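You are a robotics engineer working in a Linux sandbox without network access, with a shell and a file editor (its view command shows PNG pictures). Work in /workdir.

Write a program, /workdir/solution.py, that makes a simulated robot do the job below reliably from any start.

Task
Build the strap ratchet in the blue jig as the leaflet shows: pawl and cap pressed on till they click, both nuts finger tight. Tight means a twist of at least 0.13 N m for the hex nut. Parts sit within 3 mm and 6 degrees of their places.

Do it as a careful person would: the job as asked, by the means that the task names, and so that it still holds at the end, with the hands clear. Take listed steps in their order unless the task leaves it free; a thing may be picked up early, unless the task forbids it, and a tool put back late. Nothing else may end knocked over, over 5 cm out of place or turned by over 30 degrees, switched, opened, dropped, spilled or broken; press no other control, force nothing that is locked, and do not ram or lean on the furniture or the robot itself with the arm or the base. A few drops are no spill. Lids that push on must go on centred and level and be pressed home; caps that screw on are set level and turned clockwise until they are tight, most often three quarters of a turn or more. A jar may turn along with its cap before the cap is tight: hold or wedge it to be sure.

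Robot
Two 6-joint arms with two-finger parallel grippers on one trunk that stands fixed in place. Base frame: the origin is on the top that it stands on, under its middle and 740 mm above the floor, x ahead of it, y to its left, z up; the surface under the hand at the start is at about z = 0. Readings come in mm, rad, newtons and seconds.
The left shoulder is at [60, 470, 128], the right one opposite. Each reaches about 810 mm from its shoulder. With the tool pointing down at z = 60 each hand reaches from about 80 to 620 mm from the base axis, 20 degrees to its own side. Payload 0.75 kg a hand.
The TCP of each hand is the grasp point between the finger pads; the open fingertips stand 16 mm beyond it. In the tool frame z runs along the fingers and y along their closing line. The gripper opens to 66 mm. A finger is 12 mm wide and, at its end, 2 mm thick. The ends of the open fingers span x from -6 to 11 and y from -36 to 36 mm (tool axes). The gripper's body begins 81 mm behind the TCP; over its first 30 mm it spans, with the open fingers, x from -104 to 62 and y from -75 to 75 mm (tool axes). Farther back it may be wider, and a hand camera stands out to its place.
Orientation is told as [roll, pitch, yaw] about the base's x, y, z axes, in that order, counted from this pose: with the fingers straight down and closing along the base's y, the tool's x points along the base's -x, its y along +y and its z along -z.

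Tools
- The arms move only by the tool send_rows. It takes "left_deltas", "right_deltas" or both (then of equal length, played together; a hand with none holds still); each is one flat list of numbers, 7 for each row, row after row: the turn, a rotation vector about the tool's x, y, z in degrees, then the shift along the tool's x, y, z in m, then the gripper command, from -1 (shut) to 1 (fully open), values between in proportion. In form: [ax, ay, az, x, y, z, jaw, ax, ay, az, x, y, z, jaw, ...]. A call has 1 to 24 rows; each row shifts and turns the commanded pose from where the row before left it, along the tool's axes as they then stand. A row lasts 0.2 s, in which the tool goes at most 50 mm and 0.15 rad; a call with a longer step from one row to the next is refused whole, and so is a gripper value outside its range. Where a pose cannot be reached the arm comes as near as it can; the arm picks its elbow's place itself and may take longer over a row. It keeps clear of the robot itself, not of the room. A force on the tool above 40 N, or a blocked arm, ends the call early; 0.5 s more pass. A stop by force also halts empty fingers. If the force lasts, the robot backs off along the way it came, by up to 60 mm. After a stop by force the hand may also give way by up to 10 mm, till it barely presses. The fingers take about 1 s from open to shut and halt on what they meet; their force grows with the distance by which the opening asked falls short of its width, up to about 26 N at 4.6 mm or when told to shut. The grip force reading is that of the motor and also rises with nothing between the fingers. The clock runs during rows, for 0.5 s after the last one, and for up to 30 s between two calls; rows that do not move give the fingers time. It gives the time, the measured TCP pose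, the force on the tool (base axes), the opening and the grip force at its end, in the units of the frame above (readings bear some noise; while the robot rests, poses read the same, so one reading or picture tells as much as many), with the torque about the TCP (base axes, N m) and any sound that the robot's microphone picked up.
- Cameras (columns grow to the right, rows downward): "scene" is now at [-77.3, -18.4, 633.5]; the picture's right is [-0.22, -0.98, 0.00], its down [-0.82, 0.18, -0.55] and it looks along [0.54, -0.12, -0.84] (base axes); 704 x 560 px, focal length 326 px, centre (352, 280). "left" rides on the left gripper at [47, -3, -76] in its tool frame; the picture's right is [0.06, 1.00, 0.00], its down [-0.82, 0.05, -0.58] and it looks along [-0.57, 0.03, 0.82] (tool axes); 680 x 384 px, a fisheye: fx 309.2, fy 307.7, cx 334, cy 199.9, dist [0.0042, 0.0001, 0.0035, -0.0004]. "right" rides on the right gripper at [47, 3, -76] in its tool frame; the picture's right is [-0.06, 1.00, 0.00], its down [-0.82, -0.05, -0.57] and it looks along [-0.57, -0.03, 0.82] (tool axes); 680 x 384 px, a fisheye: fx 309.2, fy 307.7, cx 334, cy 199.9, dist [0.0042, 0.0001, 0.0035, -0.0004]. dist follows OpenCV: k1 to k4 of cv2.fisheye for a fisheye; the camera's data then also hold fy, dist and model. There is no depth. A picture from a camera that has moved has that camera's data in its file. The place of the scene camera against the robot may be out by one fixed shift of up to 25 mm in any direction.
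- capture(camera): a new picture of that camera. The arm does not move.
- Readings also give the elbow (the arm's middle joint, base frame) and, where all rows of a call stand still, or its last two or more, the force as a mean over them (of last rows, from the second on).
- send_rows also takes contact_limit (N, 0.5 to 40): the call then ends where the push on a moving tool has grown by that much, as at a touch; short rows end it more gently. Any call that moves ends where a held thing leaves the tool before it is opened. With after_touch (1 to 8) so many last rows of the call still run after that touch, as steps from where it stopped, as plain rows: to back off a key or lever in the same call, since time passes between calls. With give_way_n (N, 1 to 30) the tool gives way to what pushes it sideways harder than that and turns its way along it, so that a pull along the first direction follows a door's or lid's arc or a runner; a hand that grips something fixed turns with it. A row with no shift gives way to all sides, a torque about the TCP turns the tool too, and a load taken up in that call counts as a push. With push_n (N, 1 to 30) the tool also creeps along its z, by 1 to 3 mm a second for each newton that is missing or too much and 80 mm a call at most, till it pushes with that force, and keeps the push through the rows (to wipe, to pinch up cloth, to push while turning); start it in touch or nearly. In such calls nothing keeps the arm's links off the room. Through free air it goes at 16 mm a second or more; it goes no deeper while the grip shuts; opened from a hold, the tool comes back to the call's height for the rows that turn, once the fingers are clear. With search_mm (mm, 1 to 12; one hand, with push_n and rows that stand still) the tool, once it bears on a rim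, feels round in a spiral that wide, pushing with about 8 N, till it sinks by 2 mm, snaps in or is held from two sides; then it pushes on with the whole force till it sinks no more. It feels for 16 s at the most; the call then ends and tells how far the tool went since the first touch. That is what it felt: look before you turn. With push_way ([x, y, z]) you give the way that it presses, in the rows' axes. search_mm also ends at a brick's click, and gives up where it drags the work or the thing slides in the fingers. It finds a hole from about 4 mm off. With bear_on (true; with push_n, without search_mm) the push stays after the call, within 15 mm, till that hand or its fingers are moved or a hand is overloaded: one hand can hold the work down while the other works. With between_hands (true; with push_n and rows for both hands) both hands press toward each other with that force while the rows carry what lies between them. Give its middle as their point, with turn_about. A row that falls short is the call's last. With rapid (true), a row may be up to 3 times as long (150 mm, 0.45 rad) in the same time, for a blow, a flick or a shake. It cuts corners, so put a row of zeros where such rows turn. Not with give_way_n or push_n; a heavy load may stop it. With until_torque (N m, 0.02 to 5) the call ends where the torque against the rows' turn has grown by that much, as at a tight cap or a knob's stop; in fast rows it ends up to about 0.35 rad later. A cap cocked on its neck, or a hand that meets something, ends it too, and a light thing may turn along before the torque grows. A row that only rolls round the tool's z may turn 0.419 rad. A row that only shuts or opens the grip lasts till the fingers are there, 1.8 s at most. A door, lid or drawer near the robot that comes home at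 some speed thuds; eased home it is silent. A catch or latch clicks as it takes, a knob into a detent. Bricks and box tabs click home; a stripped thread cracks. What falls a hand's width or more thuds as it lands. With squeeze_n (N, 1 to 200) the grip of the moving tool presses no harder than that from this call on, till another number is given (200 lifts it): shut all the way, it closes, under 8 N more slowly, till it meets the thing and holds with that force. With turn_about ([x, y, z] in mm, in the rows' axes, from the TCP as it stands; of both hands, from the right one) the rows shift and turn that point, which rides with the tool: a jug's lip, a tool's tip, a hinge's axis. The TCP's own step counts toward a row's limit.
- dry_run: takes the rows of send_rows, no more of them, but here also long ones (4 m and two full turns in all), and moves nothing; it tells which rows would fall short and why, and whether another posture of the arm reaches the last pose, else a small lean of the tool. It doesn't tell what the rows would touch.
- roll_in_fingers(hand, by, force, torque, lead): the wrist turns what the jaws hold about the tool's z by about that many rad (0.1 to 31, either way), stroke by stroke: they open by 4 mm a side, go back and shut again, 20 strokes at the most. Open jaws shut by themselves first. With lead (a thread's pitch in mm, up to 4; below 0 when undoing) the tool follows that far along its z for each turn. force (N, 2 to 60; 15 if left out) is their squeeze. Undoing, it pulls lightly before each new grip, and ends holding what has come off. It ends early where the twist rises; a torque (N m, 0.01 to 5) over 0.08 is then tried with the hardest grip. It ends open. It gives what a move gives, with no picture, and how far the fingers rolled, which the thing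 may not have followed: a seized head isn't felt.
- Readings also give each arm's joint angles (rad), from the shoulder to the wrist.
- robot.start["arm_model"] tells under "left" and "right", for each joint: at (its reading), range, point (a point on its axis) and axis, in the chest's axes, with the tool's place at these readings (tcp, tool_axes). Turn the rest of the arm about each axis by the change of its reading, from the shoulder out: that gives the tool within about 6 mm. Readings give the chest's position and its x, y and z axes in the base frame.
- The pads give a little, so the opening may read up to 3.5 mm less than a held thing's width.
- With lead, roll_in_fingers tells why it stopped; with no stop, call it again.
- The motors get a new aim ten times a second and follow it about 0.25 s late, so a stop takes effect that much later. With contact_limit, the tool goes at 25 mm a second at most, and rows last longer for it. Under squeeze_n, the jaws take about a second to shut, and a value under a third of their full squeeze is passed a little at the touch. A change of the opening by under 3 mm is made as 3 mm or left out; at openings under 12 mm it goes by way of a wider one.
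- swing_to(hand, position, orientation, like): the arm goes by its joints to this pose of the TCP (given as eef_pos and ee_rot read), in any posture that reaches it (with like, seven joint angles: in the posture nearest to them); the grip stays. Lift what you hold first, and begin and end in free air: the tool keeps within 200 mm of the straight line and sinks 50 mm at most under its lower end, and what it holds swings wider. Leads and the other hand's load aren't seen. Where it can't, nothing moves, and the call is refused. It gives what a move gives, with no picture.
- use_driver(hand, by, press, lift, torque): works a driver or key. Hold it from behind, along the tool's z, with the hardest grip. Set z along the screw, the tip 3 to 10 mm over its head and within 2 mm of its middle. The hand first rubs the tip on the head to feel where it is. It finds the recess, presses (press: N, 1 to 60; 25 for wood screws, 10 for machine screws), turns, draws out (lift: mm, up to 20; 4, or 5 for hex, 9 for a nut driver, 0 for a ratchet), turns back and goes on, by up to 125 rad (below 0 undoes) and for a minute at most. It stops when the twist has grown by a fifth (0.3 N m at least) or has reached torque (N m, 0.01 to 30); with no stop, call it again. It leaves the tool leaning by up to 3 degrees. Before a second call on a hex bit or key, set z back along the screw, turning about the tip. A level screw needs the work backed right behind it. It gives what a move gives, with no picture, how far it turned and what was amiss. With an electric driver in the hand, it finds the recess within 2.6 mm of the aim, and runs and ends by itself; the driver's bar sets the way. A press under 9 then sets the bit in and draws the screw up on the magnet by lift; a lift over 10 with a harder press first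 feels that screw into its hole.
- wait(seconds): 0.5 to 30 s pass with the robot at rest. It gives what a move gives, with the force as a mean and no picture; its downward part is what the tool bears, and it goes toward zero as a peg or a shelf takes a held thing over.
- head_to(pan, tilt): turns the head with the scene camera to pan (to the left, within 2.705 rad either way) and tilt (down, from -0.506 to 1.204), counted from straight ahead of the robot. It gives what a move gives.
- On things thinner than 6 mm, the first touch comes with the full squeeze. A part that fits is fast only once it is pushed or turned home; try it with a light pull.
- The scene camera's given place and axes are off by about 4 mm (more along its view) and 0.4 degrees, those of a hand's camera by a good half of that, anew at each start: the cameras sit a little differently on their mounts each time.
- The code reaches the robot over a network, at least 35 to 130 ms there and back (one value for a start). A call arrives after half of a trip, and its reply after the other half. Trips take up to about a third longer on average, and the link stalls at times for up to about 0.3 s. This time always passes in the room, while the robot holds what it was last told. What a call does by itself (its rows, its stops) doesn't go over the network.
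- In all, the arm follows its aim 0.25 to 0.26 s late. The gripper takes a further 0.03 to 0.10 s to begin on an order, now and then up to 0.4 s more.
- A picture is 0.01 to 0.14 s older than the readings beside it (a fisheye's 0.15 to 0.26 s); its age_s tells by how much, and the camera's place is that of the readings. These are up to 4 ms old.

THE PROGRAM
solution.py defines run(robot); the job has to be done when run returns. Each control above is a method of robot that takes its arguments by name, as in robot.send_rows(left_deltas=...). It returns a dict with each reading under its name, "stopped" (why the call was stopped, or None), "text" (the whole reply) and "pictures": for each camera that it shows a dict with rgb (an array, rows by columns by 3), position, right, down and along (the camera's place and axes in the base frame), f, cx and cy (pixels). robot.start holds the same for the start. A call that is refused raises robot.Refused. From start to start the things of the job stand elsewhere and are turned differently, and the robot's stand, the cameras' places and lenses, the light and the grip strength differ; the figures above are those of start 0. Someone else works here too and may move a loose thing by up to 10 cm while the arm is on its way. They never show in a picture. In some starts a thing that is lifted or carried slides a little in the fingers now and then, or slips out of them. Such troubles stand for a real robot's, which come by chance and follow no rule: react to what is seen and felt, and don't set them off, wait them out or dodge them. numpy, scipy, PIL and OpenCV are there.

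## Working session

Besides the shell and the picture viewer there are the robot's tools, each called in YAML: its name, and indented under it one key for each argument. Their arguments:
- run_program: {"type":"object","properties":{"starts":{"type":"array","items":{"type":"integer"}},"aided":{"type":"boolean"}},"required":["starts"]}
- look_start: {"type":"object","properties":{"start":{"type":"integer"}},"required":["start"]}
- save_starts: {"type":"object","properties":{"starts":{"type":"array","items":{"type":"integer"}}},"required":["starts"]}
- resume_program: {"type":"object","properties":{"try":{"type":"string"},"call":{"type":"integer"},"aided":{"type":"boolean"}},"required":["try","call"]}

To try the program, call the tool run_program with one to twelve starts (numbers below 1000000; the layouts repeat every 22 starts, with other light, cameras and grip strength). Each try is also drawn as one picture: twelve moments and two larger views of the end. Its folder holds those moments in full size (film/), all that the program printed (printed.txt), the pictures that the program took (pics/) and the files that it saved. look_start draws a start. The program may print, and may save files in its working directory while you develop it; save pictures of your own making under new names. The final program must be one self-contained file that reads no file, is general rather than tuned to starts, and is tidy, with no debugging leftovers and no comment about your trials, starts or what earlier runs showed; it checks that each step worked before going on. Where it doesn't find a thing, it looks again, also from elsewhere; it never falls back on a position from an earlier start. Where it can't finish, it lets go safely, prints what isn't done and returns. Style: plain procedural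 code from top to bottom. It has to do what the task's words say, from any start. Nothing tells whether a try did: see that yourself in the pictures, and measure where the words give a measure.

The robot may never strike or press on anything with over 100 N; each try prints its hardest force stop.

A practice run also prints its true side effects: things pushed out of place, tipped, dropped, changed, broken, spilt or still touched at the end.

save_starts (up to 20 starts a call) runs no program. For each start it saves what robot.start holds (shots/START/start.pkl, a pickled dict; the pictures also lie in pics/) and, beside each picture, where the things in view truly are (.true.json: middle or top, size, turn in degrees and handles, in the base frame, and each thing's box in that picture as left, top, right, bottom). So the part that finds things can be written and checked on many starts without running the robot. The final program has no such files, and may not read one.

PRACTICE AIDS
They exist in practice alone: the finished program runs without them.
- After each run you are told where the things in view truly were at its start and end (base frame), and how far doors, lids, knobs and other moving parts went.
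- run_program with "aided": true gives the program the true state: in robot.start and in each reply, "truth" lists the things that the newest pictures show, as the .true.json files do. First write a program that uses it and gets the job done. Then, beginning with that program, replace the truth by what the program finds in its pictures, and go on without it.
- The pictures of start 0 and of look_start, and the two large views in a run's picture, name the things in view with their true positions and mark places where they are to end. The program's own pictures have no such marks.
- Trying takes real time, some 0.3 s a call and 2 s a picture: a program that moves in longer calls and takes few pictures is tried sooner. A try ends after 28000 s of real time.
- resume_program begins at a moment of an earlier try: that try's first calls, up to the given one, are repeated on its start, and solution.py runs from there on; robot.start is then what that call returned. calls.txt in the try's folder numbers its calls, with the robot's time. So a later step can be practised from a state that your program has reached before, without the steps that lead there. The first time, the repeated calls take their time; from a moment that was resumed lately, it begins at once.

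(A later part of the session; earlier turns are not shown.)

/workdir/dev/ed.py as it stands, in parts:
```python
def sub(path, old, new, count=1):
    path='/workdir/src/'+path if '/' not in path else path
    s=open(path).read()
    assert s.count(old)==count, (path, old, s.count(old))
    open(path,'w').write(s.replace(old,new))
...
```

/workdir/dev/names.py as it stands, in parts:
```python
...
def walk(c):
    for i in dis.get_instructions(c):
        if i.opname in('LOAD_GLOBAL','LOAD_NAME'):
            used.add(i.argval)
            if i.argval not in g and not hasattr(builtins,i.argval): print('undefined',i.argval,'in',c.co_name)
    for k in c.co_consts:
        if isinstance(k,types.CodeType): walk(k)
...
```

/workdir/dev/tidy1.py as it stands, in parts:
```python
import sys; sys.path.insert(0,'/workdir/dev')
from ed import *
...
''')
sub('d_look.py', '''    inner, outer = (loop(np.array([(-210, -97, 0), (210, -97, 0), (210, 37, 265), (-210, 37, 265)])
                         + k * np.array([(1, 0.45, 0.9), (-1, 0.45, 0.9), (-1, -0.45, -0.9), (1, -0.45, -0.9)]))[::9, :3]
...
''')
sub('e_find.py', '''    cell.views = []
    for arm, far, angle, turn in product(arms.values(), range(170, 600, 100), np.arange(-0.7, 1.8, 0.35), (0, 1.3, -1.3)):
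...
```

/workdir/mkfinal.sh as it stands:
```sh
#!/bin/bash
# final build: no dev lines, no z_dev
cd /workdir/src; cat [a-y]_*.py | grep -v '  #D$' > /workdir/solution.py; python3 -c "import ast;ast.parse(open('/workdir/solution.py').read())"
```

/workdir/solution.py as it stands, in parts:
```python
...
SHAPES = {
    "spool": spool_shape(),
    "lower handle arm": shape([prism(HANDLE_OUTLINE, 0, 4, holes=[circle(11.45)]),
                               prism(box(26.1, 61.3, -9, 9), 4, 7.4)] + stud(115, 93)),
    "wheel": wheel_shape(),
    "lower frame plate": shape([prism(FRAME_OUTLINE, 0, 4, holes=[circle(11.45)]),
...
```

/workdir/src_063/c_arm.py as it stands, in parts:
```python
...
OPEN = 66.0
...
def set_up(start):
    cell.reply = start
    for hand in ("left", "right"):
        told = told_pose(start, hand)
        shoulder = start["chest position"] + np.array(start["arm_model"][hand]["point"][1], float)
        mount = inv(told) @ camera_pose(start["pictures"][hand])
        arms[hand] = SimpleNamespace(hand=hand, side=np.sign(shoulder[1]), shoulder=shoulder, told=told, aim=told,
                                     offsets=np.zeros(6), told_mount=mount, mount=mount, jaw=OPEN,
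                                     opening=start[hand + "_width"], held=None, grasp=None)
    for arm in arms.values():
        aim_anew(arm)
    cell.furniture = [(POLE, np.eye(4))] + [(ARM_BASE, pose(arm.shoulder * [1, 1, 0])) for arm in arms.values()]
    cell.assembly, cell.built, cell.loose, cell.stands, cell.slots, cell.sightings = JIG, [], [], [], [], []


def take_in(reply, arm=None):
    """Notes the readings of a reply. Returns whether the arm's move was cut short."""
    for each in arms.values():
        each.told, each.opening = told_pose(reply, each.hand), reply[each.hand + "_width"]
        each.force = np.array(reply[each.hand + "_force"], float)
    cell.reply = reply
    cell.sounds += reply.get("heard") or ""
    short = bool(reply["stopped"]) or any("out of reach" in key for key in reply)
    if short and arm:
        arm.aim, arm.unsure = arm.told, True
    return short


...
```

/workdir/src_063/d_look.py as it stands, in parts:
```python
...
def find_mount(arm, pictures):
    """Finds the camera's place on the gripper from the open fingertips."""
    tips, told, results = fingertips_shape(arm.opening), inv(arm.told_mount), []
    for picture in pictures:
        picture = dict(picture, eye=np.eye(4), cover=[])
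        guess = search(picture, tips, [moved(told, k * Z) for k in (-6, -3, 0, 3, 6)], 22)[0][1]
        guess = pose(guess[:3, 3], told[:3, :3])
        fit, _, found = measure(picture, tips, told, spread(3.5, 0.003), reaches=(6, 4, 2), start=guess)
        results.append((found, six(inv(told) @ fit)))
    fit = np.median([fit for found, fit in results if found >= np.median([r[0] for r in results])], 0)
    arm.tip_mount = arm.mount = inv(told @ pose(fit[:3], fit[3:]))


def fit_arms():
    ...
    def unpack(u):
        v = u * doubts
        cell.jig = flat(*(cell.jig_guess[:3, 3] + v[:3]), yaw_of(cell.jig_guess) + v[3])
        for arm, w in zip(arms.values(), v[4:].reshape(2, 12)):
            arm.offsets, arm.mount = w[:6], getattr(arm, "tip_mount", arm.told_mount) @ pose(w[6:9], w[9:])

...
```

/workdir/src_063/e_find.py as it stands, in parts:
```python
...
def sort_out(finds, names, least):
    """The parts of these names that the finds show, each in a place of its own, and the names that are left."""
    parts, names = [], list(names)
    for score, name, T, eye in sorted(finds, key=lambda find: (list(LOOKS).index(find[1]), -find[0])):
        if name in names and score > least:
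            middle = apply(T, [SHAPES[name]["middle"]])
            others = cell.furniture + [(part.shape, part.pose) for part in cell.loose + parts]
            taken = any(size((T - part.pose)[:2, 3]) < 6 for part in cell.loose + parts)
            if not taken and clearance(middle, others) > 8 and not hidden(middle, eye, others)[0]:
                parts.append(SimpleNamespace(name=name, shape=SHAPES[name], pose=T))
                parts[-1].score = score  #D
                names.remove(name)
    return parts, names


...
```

run_program:
  starts: [75,76,77,78,79,80,81,82,83,84,85,86]

```text
start 75: the program ran to its end; ended at 301 s after 129 calls; force stops 0; side effects: none; picture: runs/063_start75/film.png
truly, at the start (base frame, mm): slotted spool middle [539.0, -345.0, 49.0], turned -111.0 degrees; lower handle arm middle [422.0, 292.0, 67.0], turned -70.0 degrees; toothed wheel middle [350.0, -240.0, 23.0], turned -90.0 degrees; lower frame plate middle [353.0, 262.0, 59.0], turned -70.0 degrees; spacer sleeve middle [453.0, -141.0, 27.0], turned -99.0 degrees; handle grip middle [117.0, -341.0, 35.0], turned -94.0 degrees; upper frame plate middle [282.0, 237.0, 28.0], turned -70.0 degrees; toothed wheel middle [350.0, -340.0, 23.0], turned -90.0 degrees; upper handle arm middle [210.0, 216.0, 23.0], turned -70.0 degrees; locking pawl middle [231.0, -39.0, 7.0], turned -32.0 degrees; spool cap middle [226.0, -467.0, 7.0], turned -59.0 degrees; hex nut middle [114.0, -172.0, 6.0], turned 70.0 degrees; hex nut middle [179.0, 74.0, 6.0], turned -93.0 degrees; plate rest middle [319.0, 253.0, 11.0], turned -70.0 degrees; ratchet parts board middle [350.0, -300.0, 14.0], turned -90.0 degrees; leaflet middle [627.0, -16.0, 133.0], turned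 -86.0 degrees
truly, at the end (base frame, mm): slotted spool middle [539.0, -345.0, 49.0], turned -111.0 degrees; lower handle arm middle [422.0, 292.0, 67.0], turned -70.0 degrees; toothed wheel middle [350.0, -240.0, 23.0], turned -90.0 degrees; lower frame plate middle [353.0, 262.0, 59.0], turned -70.0 degrees; spacer sleeve middle [453.0, -141.0, 27.0], turned -99.0 degrees; handle grip middle [117.0, -341.0, 35.0], turned -94.0 degrees; upper frame plate middle [282.0, 237.0, 28.0], turned -70.0 degrees; toothed wheel middle [350.0, -340.0, 23.0], turned -90.0 degrees; upper handle arm middle [210.0, 216.0, 23.0], turned -70.0 degrees; locking pawl middle [231.0, -39.0, 7.0], turned -32.0 degrees; spool cap middle [226.0, -467.0, 7.0], turned -59.0 degrees; hex nut middle [114.0, -172.0, 6.0], turned 70.0 degrees; hex nut middle [179.0, 74.0, 6.0], turned -93.0 degrees; ratchet parts board middle [350.0, -300.0, 14.0], turned -90.0 degrees; plate rest middle [319.0, 253.0, 11.0], turned -70.0 degrees
Stopped: 'types.SimpleNamespace' object has no attribute 'score'. Not done: spool, lower handle arm, wheel, lower frame plate, grip, sleeve, upper frame plate, wheel, upper handle arm, cap, pawl, nut, nut.

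start 76: the program ran to its end; ended at 315 s after 133 calls; force stops 0; side effects: none; picture: runs/063_start76/film.png
truly, at the start (base frame, mm): slotted spool middle [149.0, -45.0, 49.0], turned 53.0 degrees; lower handle arm middle [361.0, 281.0, 67.0], turned -76.0 degrees; toothed wheel middle [300.0, -290.0, 23.0], turned -90.0 degrees; lower frame plate middle [289.0, 258.0, 59.0], turned -76.0 degrees; spacer sleeve middle [122.0, -348.0, 27.0], turned 5.0 degrees; handle grip middle [367.0, -191.0, 14.0], turned 2.0 degrees; upper frame plate middle [217.0, 240.0, 28.0], turned -76.0 degrees; toothed wheel middle [300.0, -390.0, 23.0], turned -90.0 degrees; upper handle arm middle [142.0, 228.0, 23.0], turned -76.0 degrees; locking pawl middle [346.0, -517.0, 7.0], turned -118.0 degrees; spool cap middle [545.0, -395.0, 7.0], turned -24.0 degrees; hex nut middle [430.0, -81.0, 6.0], turned 160.0 degrees; hex nut middle [135.0, -136.0, 6.0], turned 29.0 degrees; plate rest middle [255.0, 252.0, 11.0], turned -76.0 degrees; ratchet parts board middle [300.0, -350.0, 14.0], turned -90.0 degrees; leaflet middle [591.0, -139.0, 133.0], turned -96.0 degrees
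truly, at the end (base frame, mm): slotted spool middle [149.0, -45.0, 49.0], turned 53.0 degrees; lower handle arm middle [361.0, 281.0, 67.0], turned -76.0 degrees; toothed wheel middle [300.0, -290.0, 23.0], turned -90.0 degrees; lower frame plate middle [289.0, 258.0, 59.0], turned -76.0 degrees; spacer sleeve middle [122.0, -348.0, 27.0], turned 5.0 degrees; handle grip middle [367.0, -191.0, 14.0], turned 2.0 degrees; upper frame plate middle [217.0, 240.0, 28.0], turned -76.0 degrees; toothed wheel middle [300.0, -390.0, 23.0], turned -90.0 degrees; upper handle arm middle [142.0, 228.0, 23.0], turned -76.0 degrees; locking pawl middle [346.0, -517.0, 7.0], turned -118.0 degrees; spool cap middle [545.0, -395.0, 7.0], turned -24.0 degrees; hex nut middle [430.0, -81.0, 6.0], turned 160.0 degrees; hex nut middle [135.0, -136.0, 6.0], turned 29.0 degrees; ratchet parts board middle [300.0, -350.0, 14.0], turned -90.0 degrees; plate rest middle [255.0, 252.0, 11.0], turned -76.0 degrees
Stopped: 'types.SimpleNamespace' object has no attribute 'score'. Not done: spool, lower handle arm, wheel, lower frame plate, grip, sleeve, upper frame plate, wheel, upper handle arm, cap, pawl, nut, nut.

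start 77: the program ran to its end; ended at 1190 s after 698 calls; force stops 0; side effects: none; picture: runs/063_start77/film.png
truly, at the start (base frame, mm): slotted spool middle [96.0, -335.0, 49.0], turned -24.0 degrees; lower handle arm middle [423.0, 243.0, 67.0], turned -98.0 degrees; toothed wheel middle [350.0, -240.0, 23.0], turned -90.0 degrees; lower frame plate middle [348.0, 248.0, 59.0], turned -98.0 degrees; spacer sleeve middle [474.0, -124.0, 27.0], turned -12.0 degrees; handle grip middle [462.0, -45.0, 35.0], turned -13.0 degrees; upper frame plate middle [273.0, 258.0, 28.0], turned -98.0 degrees; toothed wheel middle [350.0, -340.0, 23.0], turned -90.0 degrees; upper handle arm middle [200.0, 274.0, 23.0], turned -98.0 degrees; locking pawl middle [581.0, -283.0, 7.0], turned 178.0 degrees; spool cap middle [231.0, -458.0, 7.0], turned -127.0 degrees; hex nut middle [89.0, -131.0, 6.0], turned 4.0 degrees; hex nut middle [369.0, -470.0, 6.0], turned 159.0 degrees; ratchet parts board middle [350.0, -300.0, 14.0], turned -90.0 degrees; plate rest middle [313.0, 255.0, 11.0], turned -98.0 degrees; leaflet middle [646.0, 54.0, 133.0], turned -96.0 degrees
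truly, at the end (base frame, mm): slotted spool middle [350.0, 0.0, 65.0], turned 90.0 degrees; lower handle arm middle [349.0, -54.0, 72.0], turned -90.0 degrees; toothed wheel middle [349.0, 0.0, 32.0], turned -90.0 degrees; lower frame plate middle [349.0, 47.0, 72.0], turned -90.0 degrees; spacer sleeve middle [349.0, 101.0, 65.0], turned 10.0 degrees; handle grip middle [348.0, -115.0, 65.0], turned -38.0 degrees; upper frame plate middle [350.0, 48.0, 99.0], turned -90.0 degrees; toothed wheel middle [349.0, 1.0, 98.0], turned -90.0 degrees; upper handle arm middle [349.0, -54.0, 102.0], turned -90.0 degrees; locking pawl middle [352.0, 45.0, 103.0], turned -88.0 degrees; spool cap middle [350.0, 0.0, 112.0], turned 134.0 degrees; hex nut middle [349.0, -114.0, 110.0], turned -118.0 degrees; hex nut middle [349.0, 100.0, 102.0], turned 154.0 degrees; ratchet parts board middle [350.0, -300.0, 14.0], turned -90.0 degrees; plate rest middle [313.0, 255.0, 11.0], turned -98.0 degrees
The ratchet is built.

start 78: the program ran to its end; ended at 1254 s after 683 calls; force stops 0; side effects: none; picture: runs/063_start78/film.png
truly, at the start (base frame, mm): slotted spool middle [212.0, -46.0, 49.0], turned 50.0 degrees; lower handle arm middle [463.0, 367.0, 67.0], turned -69.0 degrees; toothed wheel middle [336.0, -195.0, 23.0], turned -92.0 degrees; lower frame plate middle [395.0, 335.0, 59.0], turned -69.0 degrees; spacer sleeve middle [473.0, -15.0, 27.0], turned -24.0 degrees; handle grip middle [535.0, -407.0, 35.0], turned -33.0 degrees; upper frame plate middle [325.0, 309.0, 28.0], turned -69.0 degrees; toothed wheel middle [333.0, -295.0, 23.0], turned -92.0 degrees; upper handle arm middle [253.0, 287.0, 23.0], turned -69.0 degrees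; locking pawl middle [502.0, -132.0, 7.0], turned -131.0 degrees; spool cap middle [114.0, -114.0, 7.0], turned -165.0 degrees; hex nut middle [319.0, -446.0, 6.0], turned 70.0 degrees; hex nut middle [464.0, -78.0, 6.0], turned -20.0 degrees; ratchet parts board middle [334.0, -255.0, 14.0], turned -92.0 degrees; plate rest middle [361.0, 326.0, 11.0], turned -69.0 degrees; leaflet middle [659.0, 93.0, 133.0], turned -89.0 degrees
truly, at the end (base frame, mm): slotted spool middle [350.0, 49.0, 65.0], turned 91.0 degrees; lower handle arm middle [350.0, -5.0, 72.0], turned -89.0 degrees; toothed wheel middle [349.0, 50.0, 32.0], turned -89.0 degrees; lower frame plate middle [350.0, 96.0, 72.0], turned -91.0 degrees; spacer sleeve middle [352.0, 149.0, 65.0], turned -25.0 degrees; handle grip middle [351.0, -65.0, 65.0], turned 17.0 degrees; upper frame plate middle [350.0, 96.0, 99.0], turned -92.0 degrees; toothed wheel middle [349.0, 49.0, 98.0], turned -92.0 degrees; upper handle arm middle [350.0, -5.0, 102.0], turned -89.0 degrees; locking pawl middle [352.0, 94.0, 103.0], turned -94.0 degrees; spool cap middle [350.0, 49.0, 112.0], turned -125.0 degrees; hex nut middle [350.0, -65.0, 110.0], turned -163.0 degrees; hex nut middle [351.0, 149.0, 102.0], turned -27.0 degrees; plate rest middle [361.0, 326.0, 11.0], turned -69.0 degrees; ratchet parts board middle [334.0, -255.0, 14.0], turned -92.0 degrees
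The ratchet is built.

start 79: the program ran to its end; ended at 1135 s after 688 calls; force stops 0; side effects: none; picture: runs/063_start79/film.png
truly, at the start (base frame, mm): slotted spool middle [152.0, -15.0, 49.0], turned -168.0 degrees; lower handle arm middle [464.0, 324.0, 67.0], turned -85.0 degrees; toothed wheel middle [357.0, -159.0, 23.0], turned -83.0 degrees; lower frame plate middle [389.0, 313.0, 59.0], turned -85.0 degrees; spacer sleeve middle [539.0, -386.0, 27.0], turned -167.0 degrees; handle grip middle [125.0, -200.0, 35.0], turned 48.0 degrees; upper frame plate middle [315.0, 307.0, 28.0], turned -85.0 degrees; toothed wheel middle [369.0, -259.0, 23.0], turned -83.0 degrees; upper handle arm middle [239.0, 306.0, 23.0], turned -85.0 degrees; locking pawl middle [244.0, 4.0, 7.0], turned -50.0 degrees; spool cap middle [120.0, -345.0, 7.0], turned 20.0 degrees; hex nut middle [554.0, -212.0, 6.0], turned 48.0 degrees; hex nut middle [466.0, 27.0, 6.0], turned -159.0 degrees; ratchet parts board middle [364.0, -219.0, 14.0], turned -83.0 degrees; plate rest middle [354.0, 313.0, 11.0], turned -85.0 degrees; leaflet middle [627.0, 72.0, 133.0], turned -89.0 degrees
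truly, at the end (base frame, mm): slotted spool middle [350.0, 50.0, 65.0], turned -91.0 degrees; lower handle arm middle [349.0, -5.0, 72.0], turned -90.0 degrees; toothed wheel middle [349.0, 50.0, 32.0], turned -90.0 degrees; lower frame plate middle [350.0, 96.0, 72.0], turned -91.0 degrees; spacer sleeve middle [351.0, 150.0, 65.0], turned -139.0 degrees; handle grip middle [350.0, -66.0, 65.0], turned 67.0 degrees; upper frame plate middle [350.0, 96.0, 99.0], turned -91.0 degrees; toothed wheel middle [349.0, 50.0, 98.0], turned -89.0 degrees; upper handle arm middle [350.0, -5.0, 102.0], turned -89.0 degrees; locking pawl middle [352.0, 94.0, 103.0], turned -91.0 degrees; spool cap middle [350.0, 50.0, 112.0], turned -129.0 degrees; hex nut middle [350.0, -65.0, 110.0], turned 75.0 degrees; hex nut middle [351.0, 149.0, 102.0], turned 150.0 degrees; plate rest middle [354.0, 313.0, 11.0], turned -85.0 degrees; ratchet parts board middle [364.0, -219.0, 14.0], turned -83.0 degrees
The ratchet is built.

start 80: the program ran to its end; ended at 1249 s after 732 calls; force stops 0; side effects: none; picture: runs/063_start80/film.png
truly, at the start (base frame, mm): slotted spool middle [135.0, -36.0, 49.0], turned -56.0 degrees; lower handle arm middle [479.0, 387.0, 67.0], turned -85.0 degrees; toothed wheel middle [350.0, -140.0, 23.0], turned -90.0 degrees; lower frame plate middle [405.0, 374.0, 59.0], turned -85.0 degrees; spacer sleeve middle [222.0, 158.0, 27.0], turned 67.0 degrees; handle grip middle [531.0, -120.0, 35.0], turned -53.0 degrees; upper frame plate middle [330.0, 367.0, 28.0], turned -85.0 degrees; toothed wheel middle [350.0, -240.0, 23.0], turned -90.0 degrees; upper handle arm middle [255.0, 366.0, 23.0], turned -85.0 degrees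; locking pawl middle [236.0, -33.0, 7.0], turned -128.0 degrees; spool cap middle [606.0, -225.0, 7.0], turned -169.0 degrees; hex nut middle [206.0, 80.0, 6.0], turned 121.0 degrees; hex nut middle [280.0, -338.0, 6.0], turned -48.0 degrees; plate rest middle [370.0, 374.0, 11.0], turned -85.0 degrees; ratchet parts board middle [350.0, -200.0, 14.0], turned -90.0 degrees; leaflet middle [666.0, 199.0, 133.0], turned -90.0 degrees
truly, at the end (base frame, mm): slotted spool middle [350.0, 100.0, 65.0], turned -90.0 degrees; lower handle arm middle [349.0, 45.0, 72.0], turned -90.0 degrees; toothed wheel middle [349.0, 100.0, 98.0], turned -92.0 degrees; lower frame plate middle [350.0, 146.0, 72.0], turned -91.0 degrees; spacer sleeve middle [352.0, 199.0, 65.0], turned 109.0 degrees; handle grip middle [350.0, -14.0, 65.0], turned -35.0 degrees; upper frame plate middle [350.0, 147.0, 99.0], turned -92.0 degrees; toothed wheel middle [349.0, 99.0, 32.0], turned -90.0 degrees; upper handle arm middle [349.0, 45.0, 102.0], turned -90.0 degrees; locking pawl middle [352.0, 144.0, 103.0], turned -92.0 degrees; spool cap middle [350.0, 100.0, 112.0], turned -155.0 degrees; hex nut middle [351.0, 199.0, 102.0], turned 152.0 degrees; hex nut middle [350.0, -15.0, 110.0], turned -44.0 degrees; plate rest middle [370.0, 374.0, 11.0], turned -85.0 degrees
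The ratchet is built.

start 81: the program ran to its end; ended at 308 s after 132 calls; force stops 0; side effects: none; picture: runs/063_start81/film.png
truly, at the start (base frame, mm): slotted spool middle [60.0, -293.0, 49.0], turned -33.0 degrees; lower handle arm middle [366.0, 273.0, 67.0], turned -89.0 degrees; toothed wheel middle [292.0, -335.0, 23.0], turned -80.0 degrees; lower frame plate middle [292.0, 266.0, 59.0], turned -89.0 degrees; spacer sleeve middle [396.0, -33.0, 27.0], turned -131.0 degrees; handle grip middle [93.0, -137.0, 35.0], turned -28.0 degrees; upper frame plate middle [217.0, 265.0, 28.0], turned -89.0 degrees; toothed wheel middle [310.0, -433.0, 23.0], turned -80.0 degrees; upper handle arm middle [141.0, 269.0, 23.0], turned -89.0 degrees; locking pawl middle [413.0, -254.0, 5.0], turned -13.0 degrees; spool cap middle [131.0, -18.0, 7.0], turned 161.0 degrees; hex nut middle [271.0, -239.0, 6.0], turned 129.0 degrees; hex nut middle [22.0, -174.0, 6.0], turned -160.0 degrees; ratchet parts board middle [302.0, -394.0, 14.0], turned -80.0 degrees; leaflet middle [569.0, 45.0, 133.0], turned -89.0 degrees; plate rest middle [256.0, 269.0, 11.0], turned -89.0 degrees
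truly, at the end (base frame, mm): slotted spool middle [60.0, -293.0, 49.0], turned -33.0 degrees; lower handle arm middle [366.0, 273.0, 67.0], turned -89.0 degrees; toothed wheel middle [292.0, -335.0, 23.0], turned -80.0 degrees; lower frame plate middle [292.0, 266.0, 59.0], turned -89.0 degrees; spacer sleeve middle [396.0, -33.0, 27.0], turned -131.0 degrees; handle grip middle [93.0, -137.0, 35.0], turned -28.0 degrees; upper frame plate middle [217.0, 265.0, 28.0], turned -89.0 degrees; toothed wheel middle [310.0, -433.0, 23.0], turned -80.0 degrees; upper handle arm middle [141.0, 269.0, 23.0], turned -89.0 degrees; locking pawl middle [413.0, -254.0, 5.0], turned -13.0 degrees; spool cap middle [131.0, -18.0, 7.0], turned 161.0 degrees; hex nut middle [271.0, -239.0, 6.0], turned 129.0 degrees; hex nut middle [22.0, -174.0, 6.0], turned -160.0 degrees; ratchet parts board middle [302.0, -394.0, 14.0], turned -80.0 degrees; plate rest middle [256.0, 269.0, 11.0], turned -89.0 degrees
Stopped: 'types.SimpleNamespace' object has no attribute 'score'. Not done: spool, lower handle arm, wheel, lower frame plate, grip, sleeve, upper frame plate, wheel, upper handle arm, cap, pawl, nut, nut.

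start 82: the program ran to its end; ended at 1326 s after 780 calls; force stops 0; side effects: none; picture: runs/063_start82/film.png
truly, at the start (base frame, mm): slotted spool middle [84.0, -282.0, 49.0], turned 69.0 degrees; lower handle arm middle [293.0, 292.0, 67.0], turned -68.0 degrees; toothed wheel middle [300.0, -290.0, 23.0], turned -90.0 degrees; lower frame plate middle [225.0, 259.0, 59.0], turned -68.0 degrees; spacer sleeve middle [212.0, -386.0, 36.0], turned 51.0 degrees; handle grip middle [145.0, -123.0, 35.0], turned -150.0 degrees; upper frame plate middle [155.0, 231.0, 28.0], turned -68.0 degrees; toothed wheel middle [300.0, -390.0, 23.0], turned -90.0 degrees; upper handle arm middle [83.0, 209.0, 23.0], turned -68.0 degrees; locking pawl middle [473.0, -397.0, 7.0], turned -109.0 degrees; spool cap middle [433.0, -159.0, 7.0], turned -106.0 degrees; hex nut middle [192.0, -23.0, 6.0], turned 27.0 degrees; hex nut middle [345.0, -216.0, 6.0], turned 180.0 degrees; plate rest middle [191.0, 249.0, 11.0], turned -68.0 degrees; ratchet parts board middle [300.0, -350.0, 14.0], turned -90.0 degrees; leaflet middle [599.0, -141.0, 133.0], turned -89.0 degrees
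truly, at the end (base frame, mm): slotted spool middle [299.0, -50.0, 65.0], turned 91.0 degrees; lower handle arm middle [300.0, -105.0, 72.0], turned -90.0 degrees; lower frame plate middle [300.0, -3.0, 72.0], turned -91.0 degrees; spacer sleeve middle [300.0, 49.0, 65.0], turned -75.0 degrees; handle grip middle [300.0, -166.0, 65.0], turned -148.0 degrees; upper frame plate middle [300.0, -3.0, 99.0], turned -91.0 degrees; toothed wheel middle [299.0, -50.0, 98.0], turned -91.0 degrees; upper handle arm middle [300.0, -105.0, 102.0], turned -90.0 degrees; locking pawl middle [302.0, -6.0, 103.0], turned -90.0 degrees; spool cap middle [299.0, -50.0, 112.0], turned -92.0 degrees; hex nut middle [301.0, -165.0, 110.0], turned -119.0 degrees; hex nut middle [300.0, 50.0, 102.0], turned 135.0 degrees; ratchet parts board middle [300.0, -350.0, 14.0], turned -90.0 degrees; plate rest middle [191.0, 249.0, 11.0], turned -68.0 degrees
The ratchet is built.

start 83: the program ran to its end; ended at 1499 s after 825 calls; force stops 0; side effects: none; picture: runs/063_start83/film.png
truly, at the start (base frame, mm): slotted spool middle [438.0, -43.0, 49.0], turned -127.0 degrees; lower handle arm middle [404.0, 322.0, 67.0], turned -81.0 degrees; toothed wheel middle [350.0, -240.0, 23.0], turned -90.0 degrees; lower frame plate middle [331.0, 306.0, 59.0], turned -81.0 degrees; spacer sleeve middle [260.0, 35.0, 27.0], turned 105.0 degrees; handle grip middle [177.0, -396.0, 35.0], turned -3.0 degrees; upper frame plate middle [257.0, 295.0, 28.0], turned -81.0 degrees; toothed wheel middle [350.0, -340.0, 23.0], turned -90.0 degrees; upper handle arm middle [182.0, 289.0, 23.0], turned -81.0 degrees; locking pawl middle [563.0, -358.0, 7.0], turned 120.0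 degrees; spool cap middle [176.0, -323.0, 7.0], turned -126.0 degrees; hex nut middle [265.0, -264.0, 15.0], turned -56.0 degrees; hex nut middle [451.0, 8.0, 6.0], turned 116.0 degrees; plate rest middle [296.0, 304.0, 11.0], turned -81.0 degrees; ratchet parts board middle [350.0, -300.0, 14.0], turned -90.0 degrees; leaflet middle [630.0, -64.0, 133.0], turned -90.0 degrees
truly, at the end (base frame, mm): slotted spool middle [350.0, -1.0, 65.0], turned -90.0 degrees; lower handle arm middle [350.0, -55.0, 72.0], turned -89.0 degrees; toothed wheel middle [350.0, 0.0, 32.0], turned -89.0 degrees; lower frame plate middle [350.0, 46.0, 72.0], turned -91.0 degrees; spacer sleeve middle [350.0, 99.0, 65.0], turned 80.0 degrees; handle grip middle [352.0, -115.0, 65.0], turned 55.0 degrees; upper frame plate middle [350.0, 46.0, 99.0], turned -91.0 degrees; toothed wheel middle [349.0, -1.0, 98.0], turned -89.0 degrees; upper handle arm middle [351.0, -55.0, 103.0], turned -89.0 degrees; locking pawl middle [352.0, 43.0, 103.0], turned -91.0 degrees; spool cap middle [350.0, 0.0, 112.0], turned 99.0 degrees; hex nut middle [350.0, 99.0, 102.0], turned -27.0 degrees; hex nut middle [351.0, -115.0, 111.0], turned 178.0 degrees; plate rest middle [296.0, 304.0, 11.0], turned -81.0 degrees; ratchet parts board middle [350.0, -300.0, 14.0], turned -90.0 degrees
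The ratchet is built.

start 84: the program ran to its end; ended at 756 s after 385 calls; force stops 0; side effects: none; picture: runs/063_start84/film.png
truly, at the start (base frame, mm): slotted spool middle [248.0, -25.0, 49.0], turned 72.0 degrees; lower handle arm middle [348.0, 158.0, 67.0], turned -116.0 degrees; toothed wheel middle [332.0, -350.0, 23.0], turned -89.0 degrees; lower frame plate middle [278.0, 186.0, 59.0], turned -116.0 degrees; spacer sleeve middle [423.0, -418.0, 36.0], turned 48.0 degrees; handle grip middle [580.0, -516.0, 35.0], turned -19.0 degrees; upper frame plate middle [211.0, 219.0, 28.0], turned -116.0 degrees; toothed wheel middle [333.0, -450.0, 23.0], turned -89.0 degrees; upper handle arm middle [146.0, 257.0, 23.0], turned -116.0 degrees; locking pawl middle [472.0, -219.0, 7.0], turned 94.0 degrees; spool cap middle [222.0, -234.0, 7.0], turned -51.0 degrees; hex nut middle [502.0, -156.0, 6.0], turned 132.0 degrees; hex nut middle [207.0, -144.0, 6.0], turned 91.0 degrees; plate rest middle [248.0, 204.0, 11.0], turned -116.0 degrees; ratchet parts board middle [333.0, -410.0, 14.0], turned -89.0 degrees; leaflet middle [656.0, -145.0, 133.0], turned -93.0 degrees
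truly, at the end (base frame, mm): slotted spool middle [350.0, -100.0, 65.0], turned 90.0 degrees; lower handle arm middle [351.0, -155.0, 72.0], turned -90.0 degrees; toothed wheel middle [350.0, -100.0, 32.0], turned -91.0 degrees; lower frame plate middle [350.0, -52.0, 72.0], turned -91.0 degrees; spacer sleeve middle [352.0, 1.0, 65.0], turned 83.0 degrees; handle grip middle [352.0, -215.0, 65.0], turned -16.0 degrees; upper frame plate middle [194.0, 190.0, 26.0], turned -109.0 degrees; toothed wheel middle [333.0, -450.0, 23.0], turned -89.0 degrees; upper handle arm middle [146.0, 257.0, 23.0], turned -116.0 degrees; locking pawl middle [472.0, -219.0, 7.0], turned 94.0 degrees; spool cap middle [222.0, -234.0, 7.0], turned -51.0 degrees; hex nut middle [502.0, -156.0, 6.0], turned 132.0 degrees; hex nut middle [207.0, -144.0, 6.0], turned 91.0 degrees; ratchet parts board middle [333.0, -410.0, 14.0], turned -89.0 degrees
Stopped: 'types.SimpleNamespace' object has no attribute 'score'. Not done: upper frame plate, wheel, upper handle arm, cap, pawl, nut, nut.

start 85: the program ran to its end; ended at 1160 s after 676 calls; force stops 0; side effects: none; picture: runs/063_start85/film.png
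truly, at the start (base frame, mm): slotted spool middle [258.0, -252.0, 58.0], turned 35.0 degrees; lower handle arm middle [460.0, 363.0, 67.0], turned -109.0 degrees; toothed wheel middle [360.0, -104.0, 23.0], turned -91.0 degrees; lower frame plate middle [387.0, 381.0, 59.0], turned -109.0 degrees; spacer sleeve middle [251.0, 29.0, 27.0], turned -60.0 degrees; handle grip middle [296.0, -192.0, 44.0], turned 130.0 degrees; upper frame plate middle [316.0, 405.0, 28.0], turned -109.0 degrees; toothed wheel middle [358.0, -204.0, 23.0], turned -91.0 degrees; upper handle arm middle [247.0, 434.0, 23.0], turned -109.0 degrees; locking pawl middle [498.0, 81.0, 7.0], turned -16.0 degrees; spool cap middle [196.0, 44.0, 7.0], turned 49.0 degrees; hex nut middle [421.0, -310.0, 6.0], turned 171.0 degrees; hex nut middle [66.0, -75.0, 6.0], turned -174.0 degrees; ratchet parts board middle [359.0, -164.0, 14.0], turned -91.0 degrees; plate rest middle [355.0, 395.0, 11.0], turned -109.0 degrees
truly, at the end (base frame, mm): slotted spool middle [350.0, 100.0, 65.0], turned 90.0 degrees; lower handle arm middle [350.0, 45.0, 72.0], turned -89.0 degrees; toothed wheel middle [350.0, 99.0, 32.0], turned -90.0 degrees; lower frame plate middle [350.0, 146.0, 72.0], turned -91.0 degrees; spacer sleeve middle [351.0, 200.0, 65.0], turned 14.0 degrees; handle grip middle [352.0, -14.0, 65.0], turned 138.0 degrees; upper frame plate middle [350.0, 146.0, 99.0], turned -91.0 degrees; toothed wheel middle [349.0, 99.0, 98.0], turned -91.0 degrees; upper handle arm middle [351.0, 45.0, 103.0], turned -89.0 degrees; locking pawl middle [352.0, 143.0, 103.0], turned -90.0 degrees; spool cap middle [350.0, 100.0, 112.0], turned 87.0 degrees; hex nut middle [351.0, -15.0, 111.0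], turned -42.0 degrees; hex nut middle [350.0, 199.0, 102.0], turned -28.0 degrees; plate rest middle [355.0, 395.0, 11.0], turned -109.0 degrees
The ratchet is built.

start 86: the program ran to its end; ended at 283 s after 130 calls; force stops 0; side effects: none; picture: runs/063_start86/film.png
truly, at the start (base frame, mm): slotted spool middle [70.0, -105.0, 49.0], turned -63.0 degrees; lower handle arm middle [457.0, 336.0, 67.0], turned -82.0 degrees; toothed wheel middle [365.0, -237.0, 23.0], turned -91.0 degrees; lower frame plate middle [384.0, 320.0, 59.0], turned -82.0 degrees; spacer sleeve middle [453.0, 92.0, 27.0], turned 158.0 degrees; handle grip middle [525.0, -154.0, 35.0], turned 67.0 degrees; upper frame plate middle [309.0, 310.0, 28.0], turned -82.0 degrees; toothed wheel middle [363.0, -337.0, 23.0], turned -91.0 degrees; upper handle arm middle [234.0, 305.0, 23.0], turned -82.0 degrees; locking pawl middle [469.0, -27.0, 7.0], turned 85.0 degrees; spool cap middle [231.0, -19.0, 7.0], turned -55.0 degrees; hex nut middle [417.0, -224.0, 15.0], turned 146.0 degrees; hex nut middle [589.0, -262.0, 6.0], turned 100.0 degrees; plate rest middle [349.0, 318.0, 11.0], turned -82.0 degrees; ratchet parts board middle [363.0, -297.0, 14.0], turned -91.0 degrees; leaflet middle [660.0, 83.0, 133.0], turned -91.0 degrees
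truly, at the end (base frame, mm): slotted spool middle [70.0, -105.0, 49.0], turned -63.0 degrees; lower handle arm middle [457.0, 336.0, 67.0], turned -82.0 degrees; toothed wheel middle [365.0, -237.0, 23.0], turned -91.0 degrees; lower frame plate middle [384.0, 320.0, 59.0], turned -82.0 degrees; spacer sleeve middle [453.0, 92.0, 27.0], turned 158.0 degrees; handle grip middle [525.0, -154.0, 35.0], turned 67.0 degrees; upper frame plate middle [309.0, 310.0, 28.0], turned -82.0 degrees; toothed wheel middle [363.0, -337.0, 23.0], turned -91.0 degrees; upper handle arm middle [234.0, 305.0, 23.0], turned -82.0 degrees; locking pawl middle [469.0, -27.0, 7.0], turned 85.0 degrees; spool cap middle [231.0, -19.0, 7.0], turned -55.0 degrees; hex nut middle [417.0, -224.0, 15.0], turned 146.0 degrees; hex nut middle [589.0, -262.0, 6.0], turned 100.0 degrees; plate rest middle [349.0, 318.0, 11.0], turned -82.0 degrees; ratchet parts board middle [363.0, -297.0, 14.0], turned -91.0 degrees
Stopped: 'types.SimpleNamespace' object has no attribute 'score'. Not done: spool, lower handle arm, wheel, lower frame plate, grip, sleeve, upper frame plate, wheel, upper handle arm, cap, pawl, nut, nut.
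```

```bash
cd /workdir; python3 - <<'E'
import sys; sys.path.insert(0,'/workdir/dev')
from ed import *
sub('e_find.py','''shape=SHAPES[name], pose=T))
                parts[-1].score = score  #D
''','''shape=SHAPES[name], pose=T, score=score))
''')
E
python3 - <<'E'
import ast,glob
# every stripped line must consist only of say/keep/status/checkpoint calls
for f in sorted(glob.glob('/workdir/src/[a-y]_*.py')):
    for n,l in enumerate(open(f),1):
        if '#D' in l:
            if not l.rstrip().endswith('  #D'): print('odd',f,n,l)
            for st in ast.parse(l.strip()).body:
                ok=isinstance(st,ast.Expr) and isinstance(st.value,ast.Call) and getattr(st.value.func,'id',None) in('say','keep','status','checkpoint')
                if not ok: print(f,n,l.strip()[:150])
                else:
                    calls={getattr(c.func,'id',getattr(c.func,'attr',None)) for c in ast.walk(st) if isinstance(c,ast.Call)}-{'say','keep','status','checkpoint','six','inv','array','len','round','join','sum','tilt_of','yaw_of','apply','tool','lag','joints','pose','middle_of','wrap','twist','dict','camera_pose'}
                    if calls: print('calls',f,n,calls)
E
./mkfinal.sh
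python3 - <<'E'
# attributes that are read but never written in the final file
import ast
t=ast.parse(open('/workdir/solution.py').read())
w=set(); r={}
for n in ast.walk(t):
    if isinstance(n,ast.Attribute):
        if isinstance(n.ctx,ast.Store): w.add(n.attr)
        else: r.setdefault(n.attr,set()).add(ast.unparse(n.value)[:14])
    if isinstance(n,ast.Call) and getattr(n.func,'id','')=='SimpleNamespace': w|={k.arg for k in n.keywords}
own=('arm','cell','part','hint','view','other','each','arm.held','robot')
print({a:v for a,v in r.items() if a not in w and v&set(own)})
print('written, never read',w-set(r))
E
```

```text
/workdir/src/c_arm.py 239 if len(routes) > 1: say("   route", len(routes), "gap %.0f of %.0f" % (gap, enough))  #D
calls /workdir/src/h_steps.py 207 {'paint_shows'}
/workdir/src/i_run.py 17 import traceback; print(traceback.format_exc())  #D
/workdir/src/i_run.py 17 import traceback; print(traceback.format_exc())  #D
{'start': {'robot'}, 'swing_to': {'robot'}, 'send_rows': {'robot'}, 'head_to': {'robot'}, 'dry_run': {'robot'}, 'capture': {'robot'}, 'Refused': {'robot'}}
written, never read {'force', 'tip_mount'}
```

```bash
cd /workdir; python3 - <<'E'
import sys; sys.path.insert(0,'/workdir/dev')
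from ed import *
sub('c_arm.py','''        each.force = np.array(reply[each.hand + "_force"], float)
''','''        each.force = np.array(reply[each.hand + "_force"], float)  #D
''')
sub('c_arm.py','''told_mount=mount, mount=mount, jaw=OPEN,
''','''told_mount=mount, tip_mount=mount, mount=mount, jaw=OPEN,
''')
sub('d_look.py','''getattr(arm, "tip_mount", arm.told_mount)''','''arm.tip_mount''')
E
./mkfinal.sh; awk 'length>120' solution.py; python3 dev/names.py solution.py; diff final_063.py solution.py; cp solution.py final_064.py; cp -r src src_064
```

```text
unused ['run']
555c555
<                                      offsets=np.zeros(6), told_mount=mount, mount=mount, jaw=OPEN,
---
>                                      offsets=np.zeros(6), told_mount=mount, tip_mount=mount, mount=mount, jaw=OPEN,
567d566
<         each.force = np.array(reply[each.hand + "_force"], float)
923c922
<             arm.offsets, arm.mount = w[:6], getattr(arm, "tip_mount", arm.told_mount) @ pose(w[6:9], w[9:])
---
>             arm.offsets, arm.mount = w[:6], arm.tip_mount @ pose(w[6:9], w[9:])
1177c1176
<                 parts.append(SimpleNamespace(name=name, shape=SHAPES[name], pose=T))
---
>                 parts.append(SimpleNamespace(name=name, shape=SHAPES[name], pose=T, score=score))
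```

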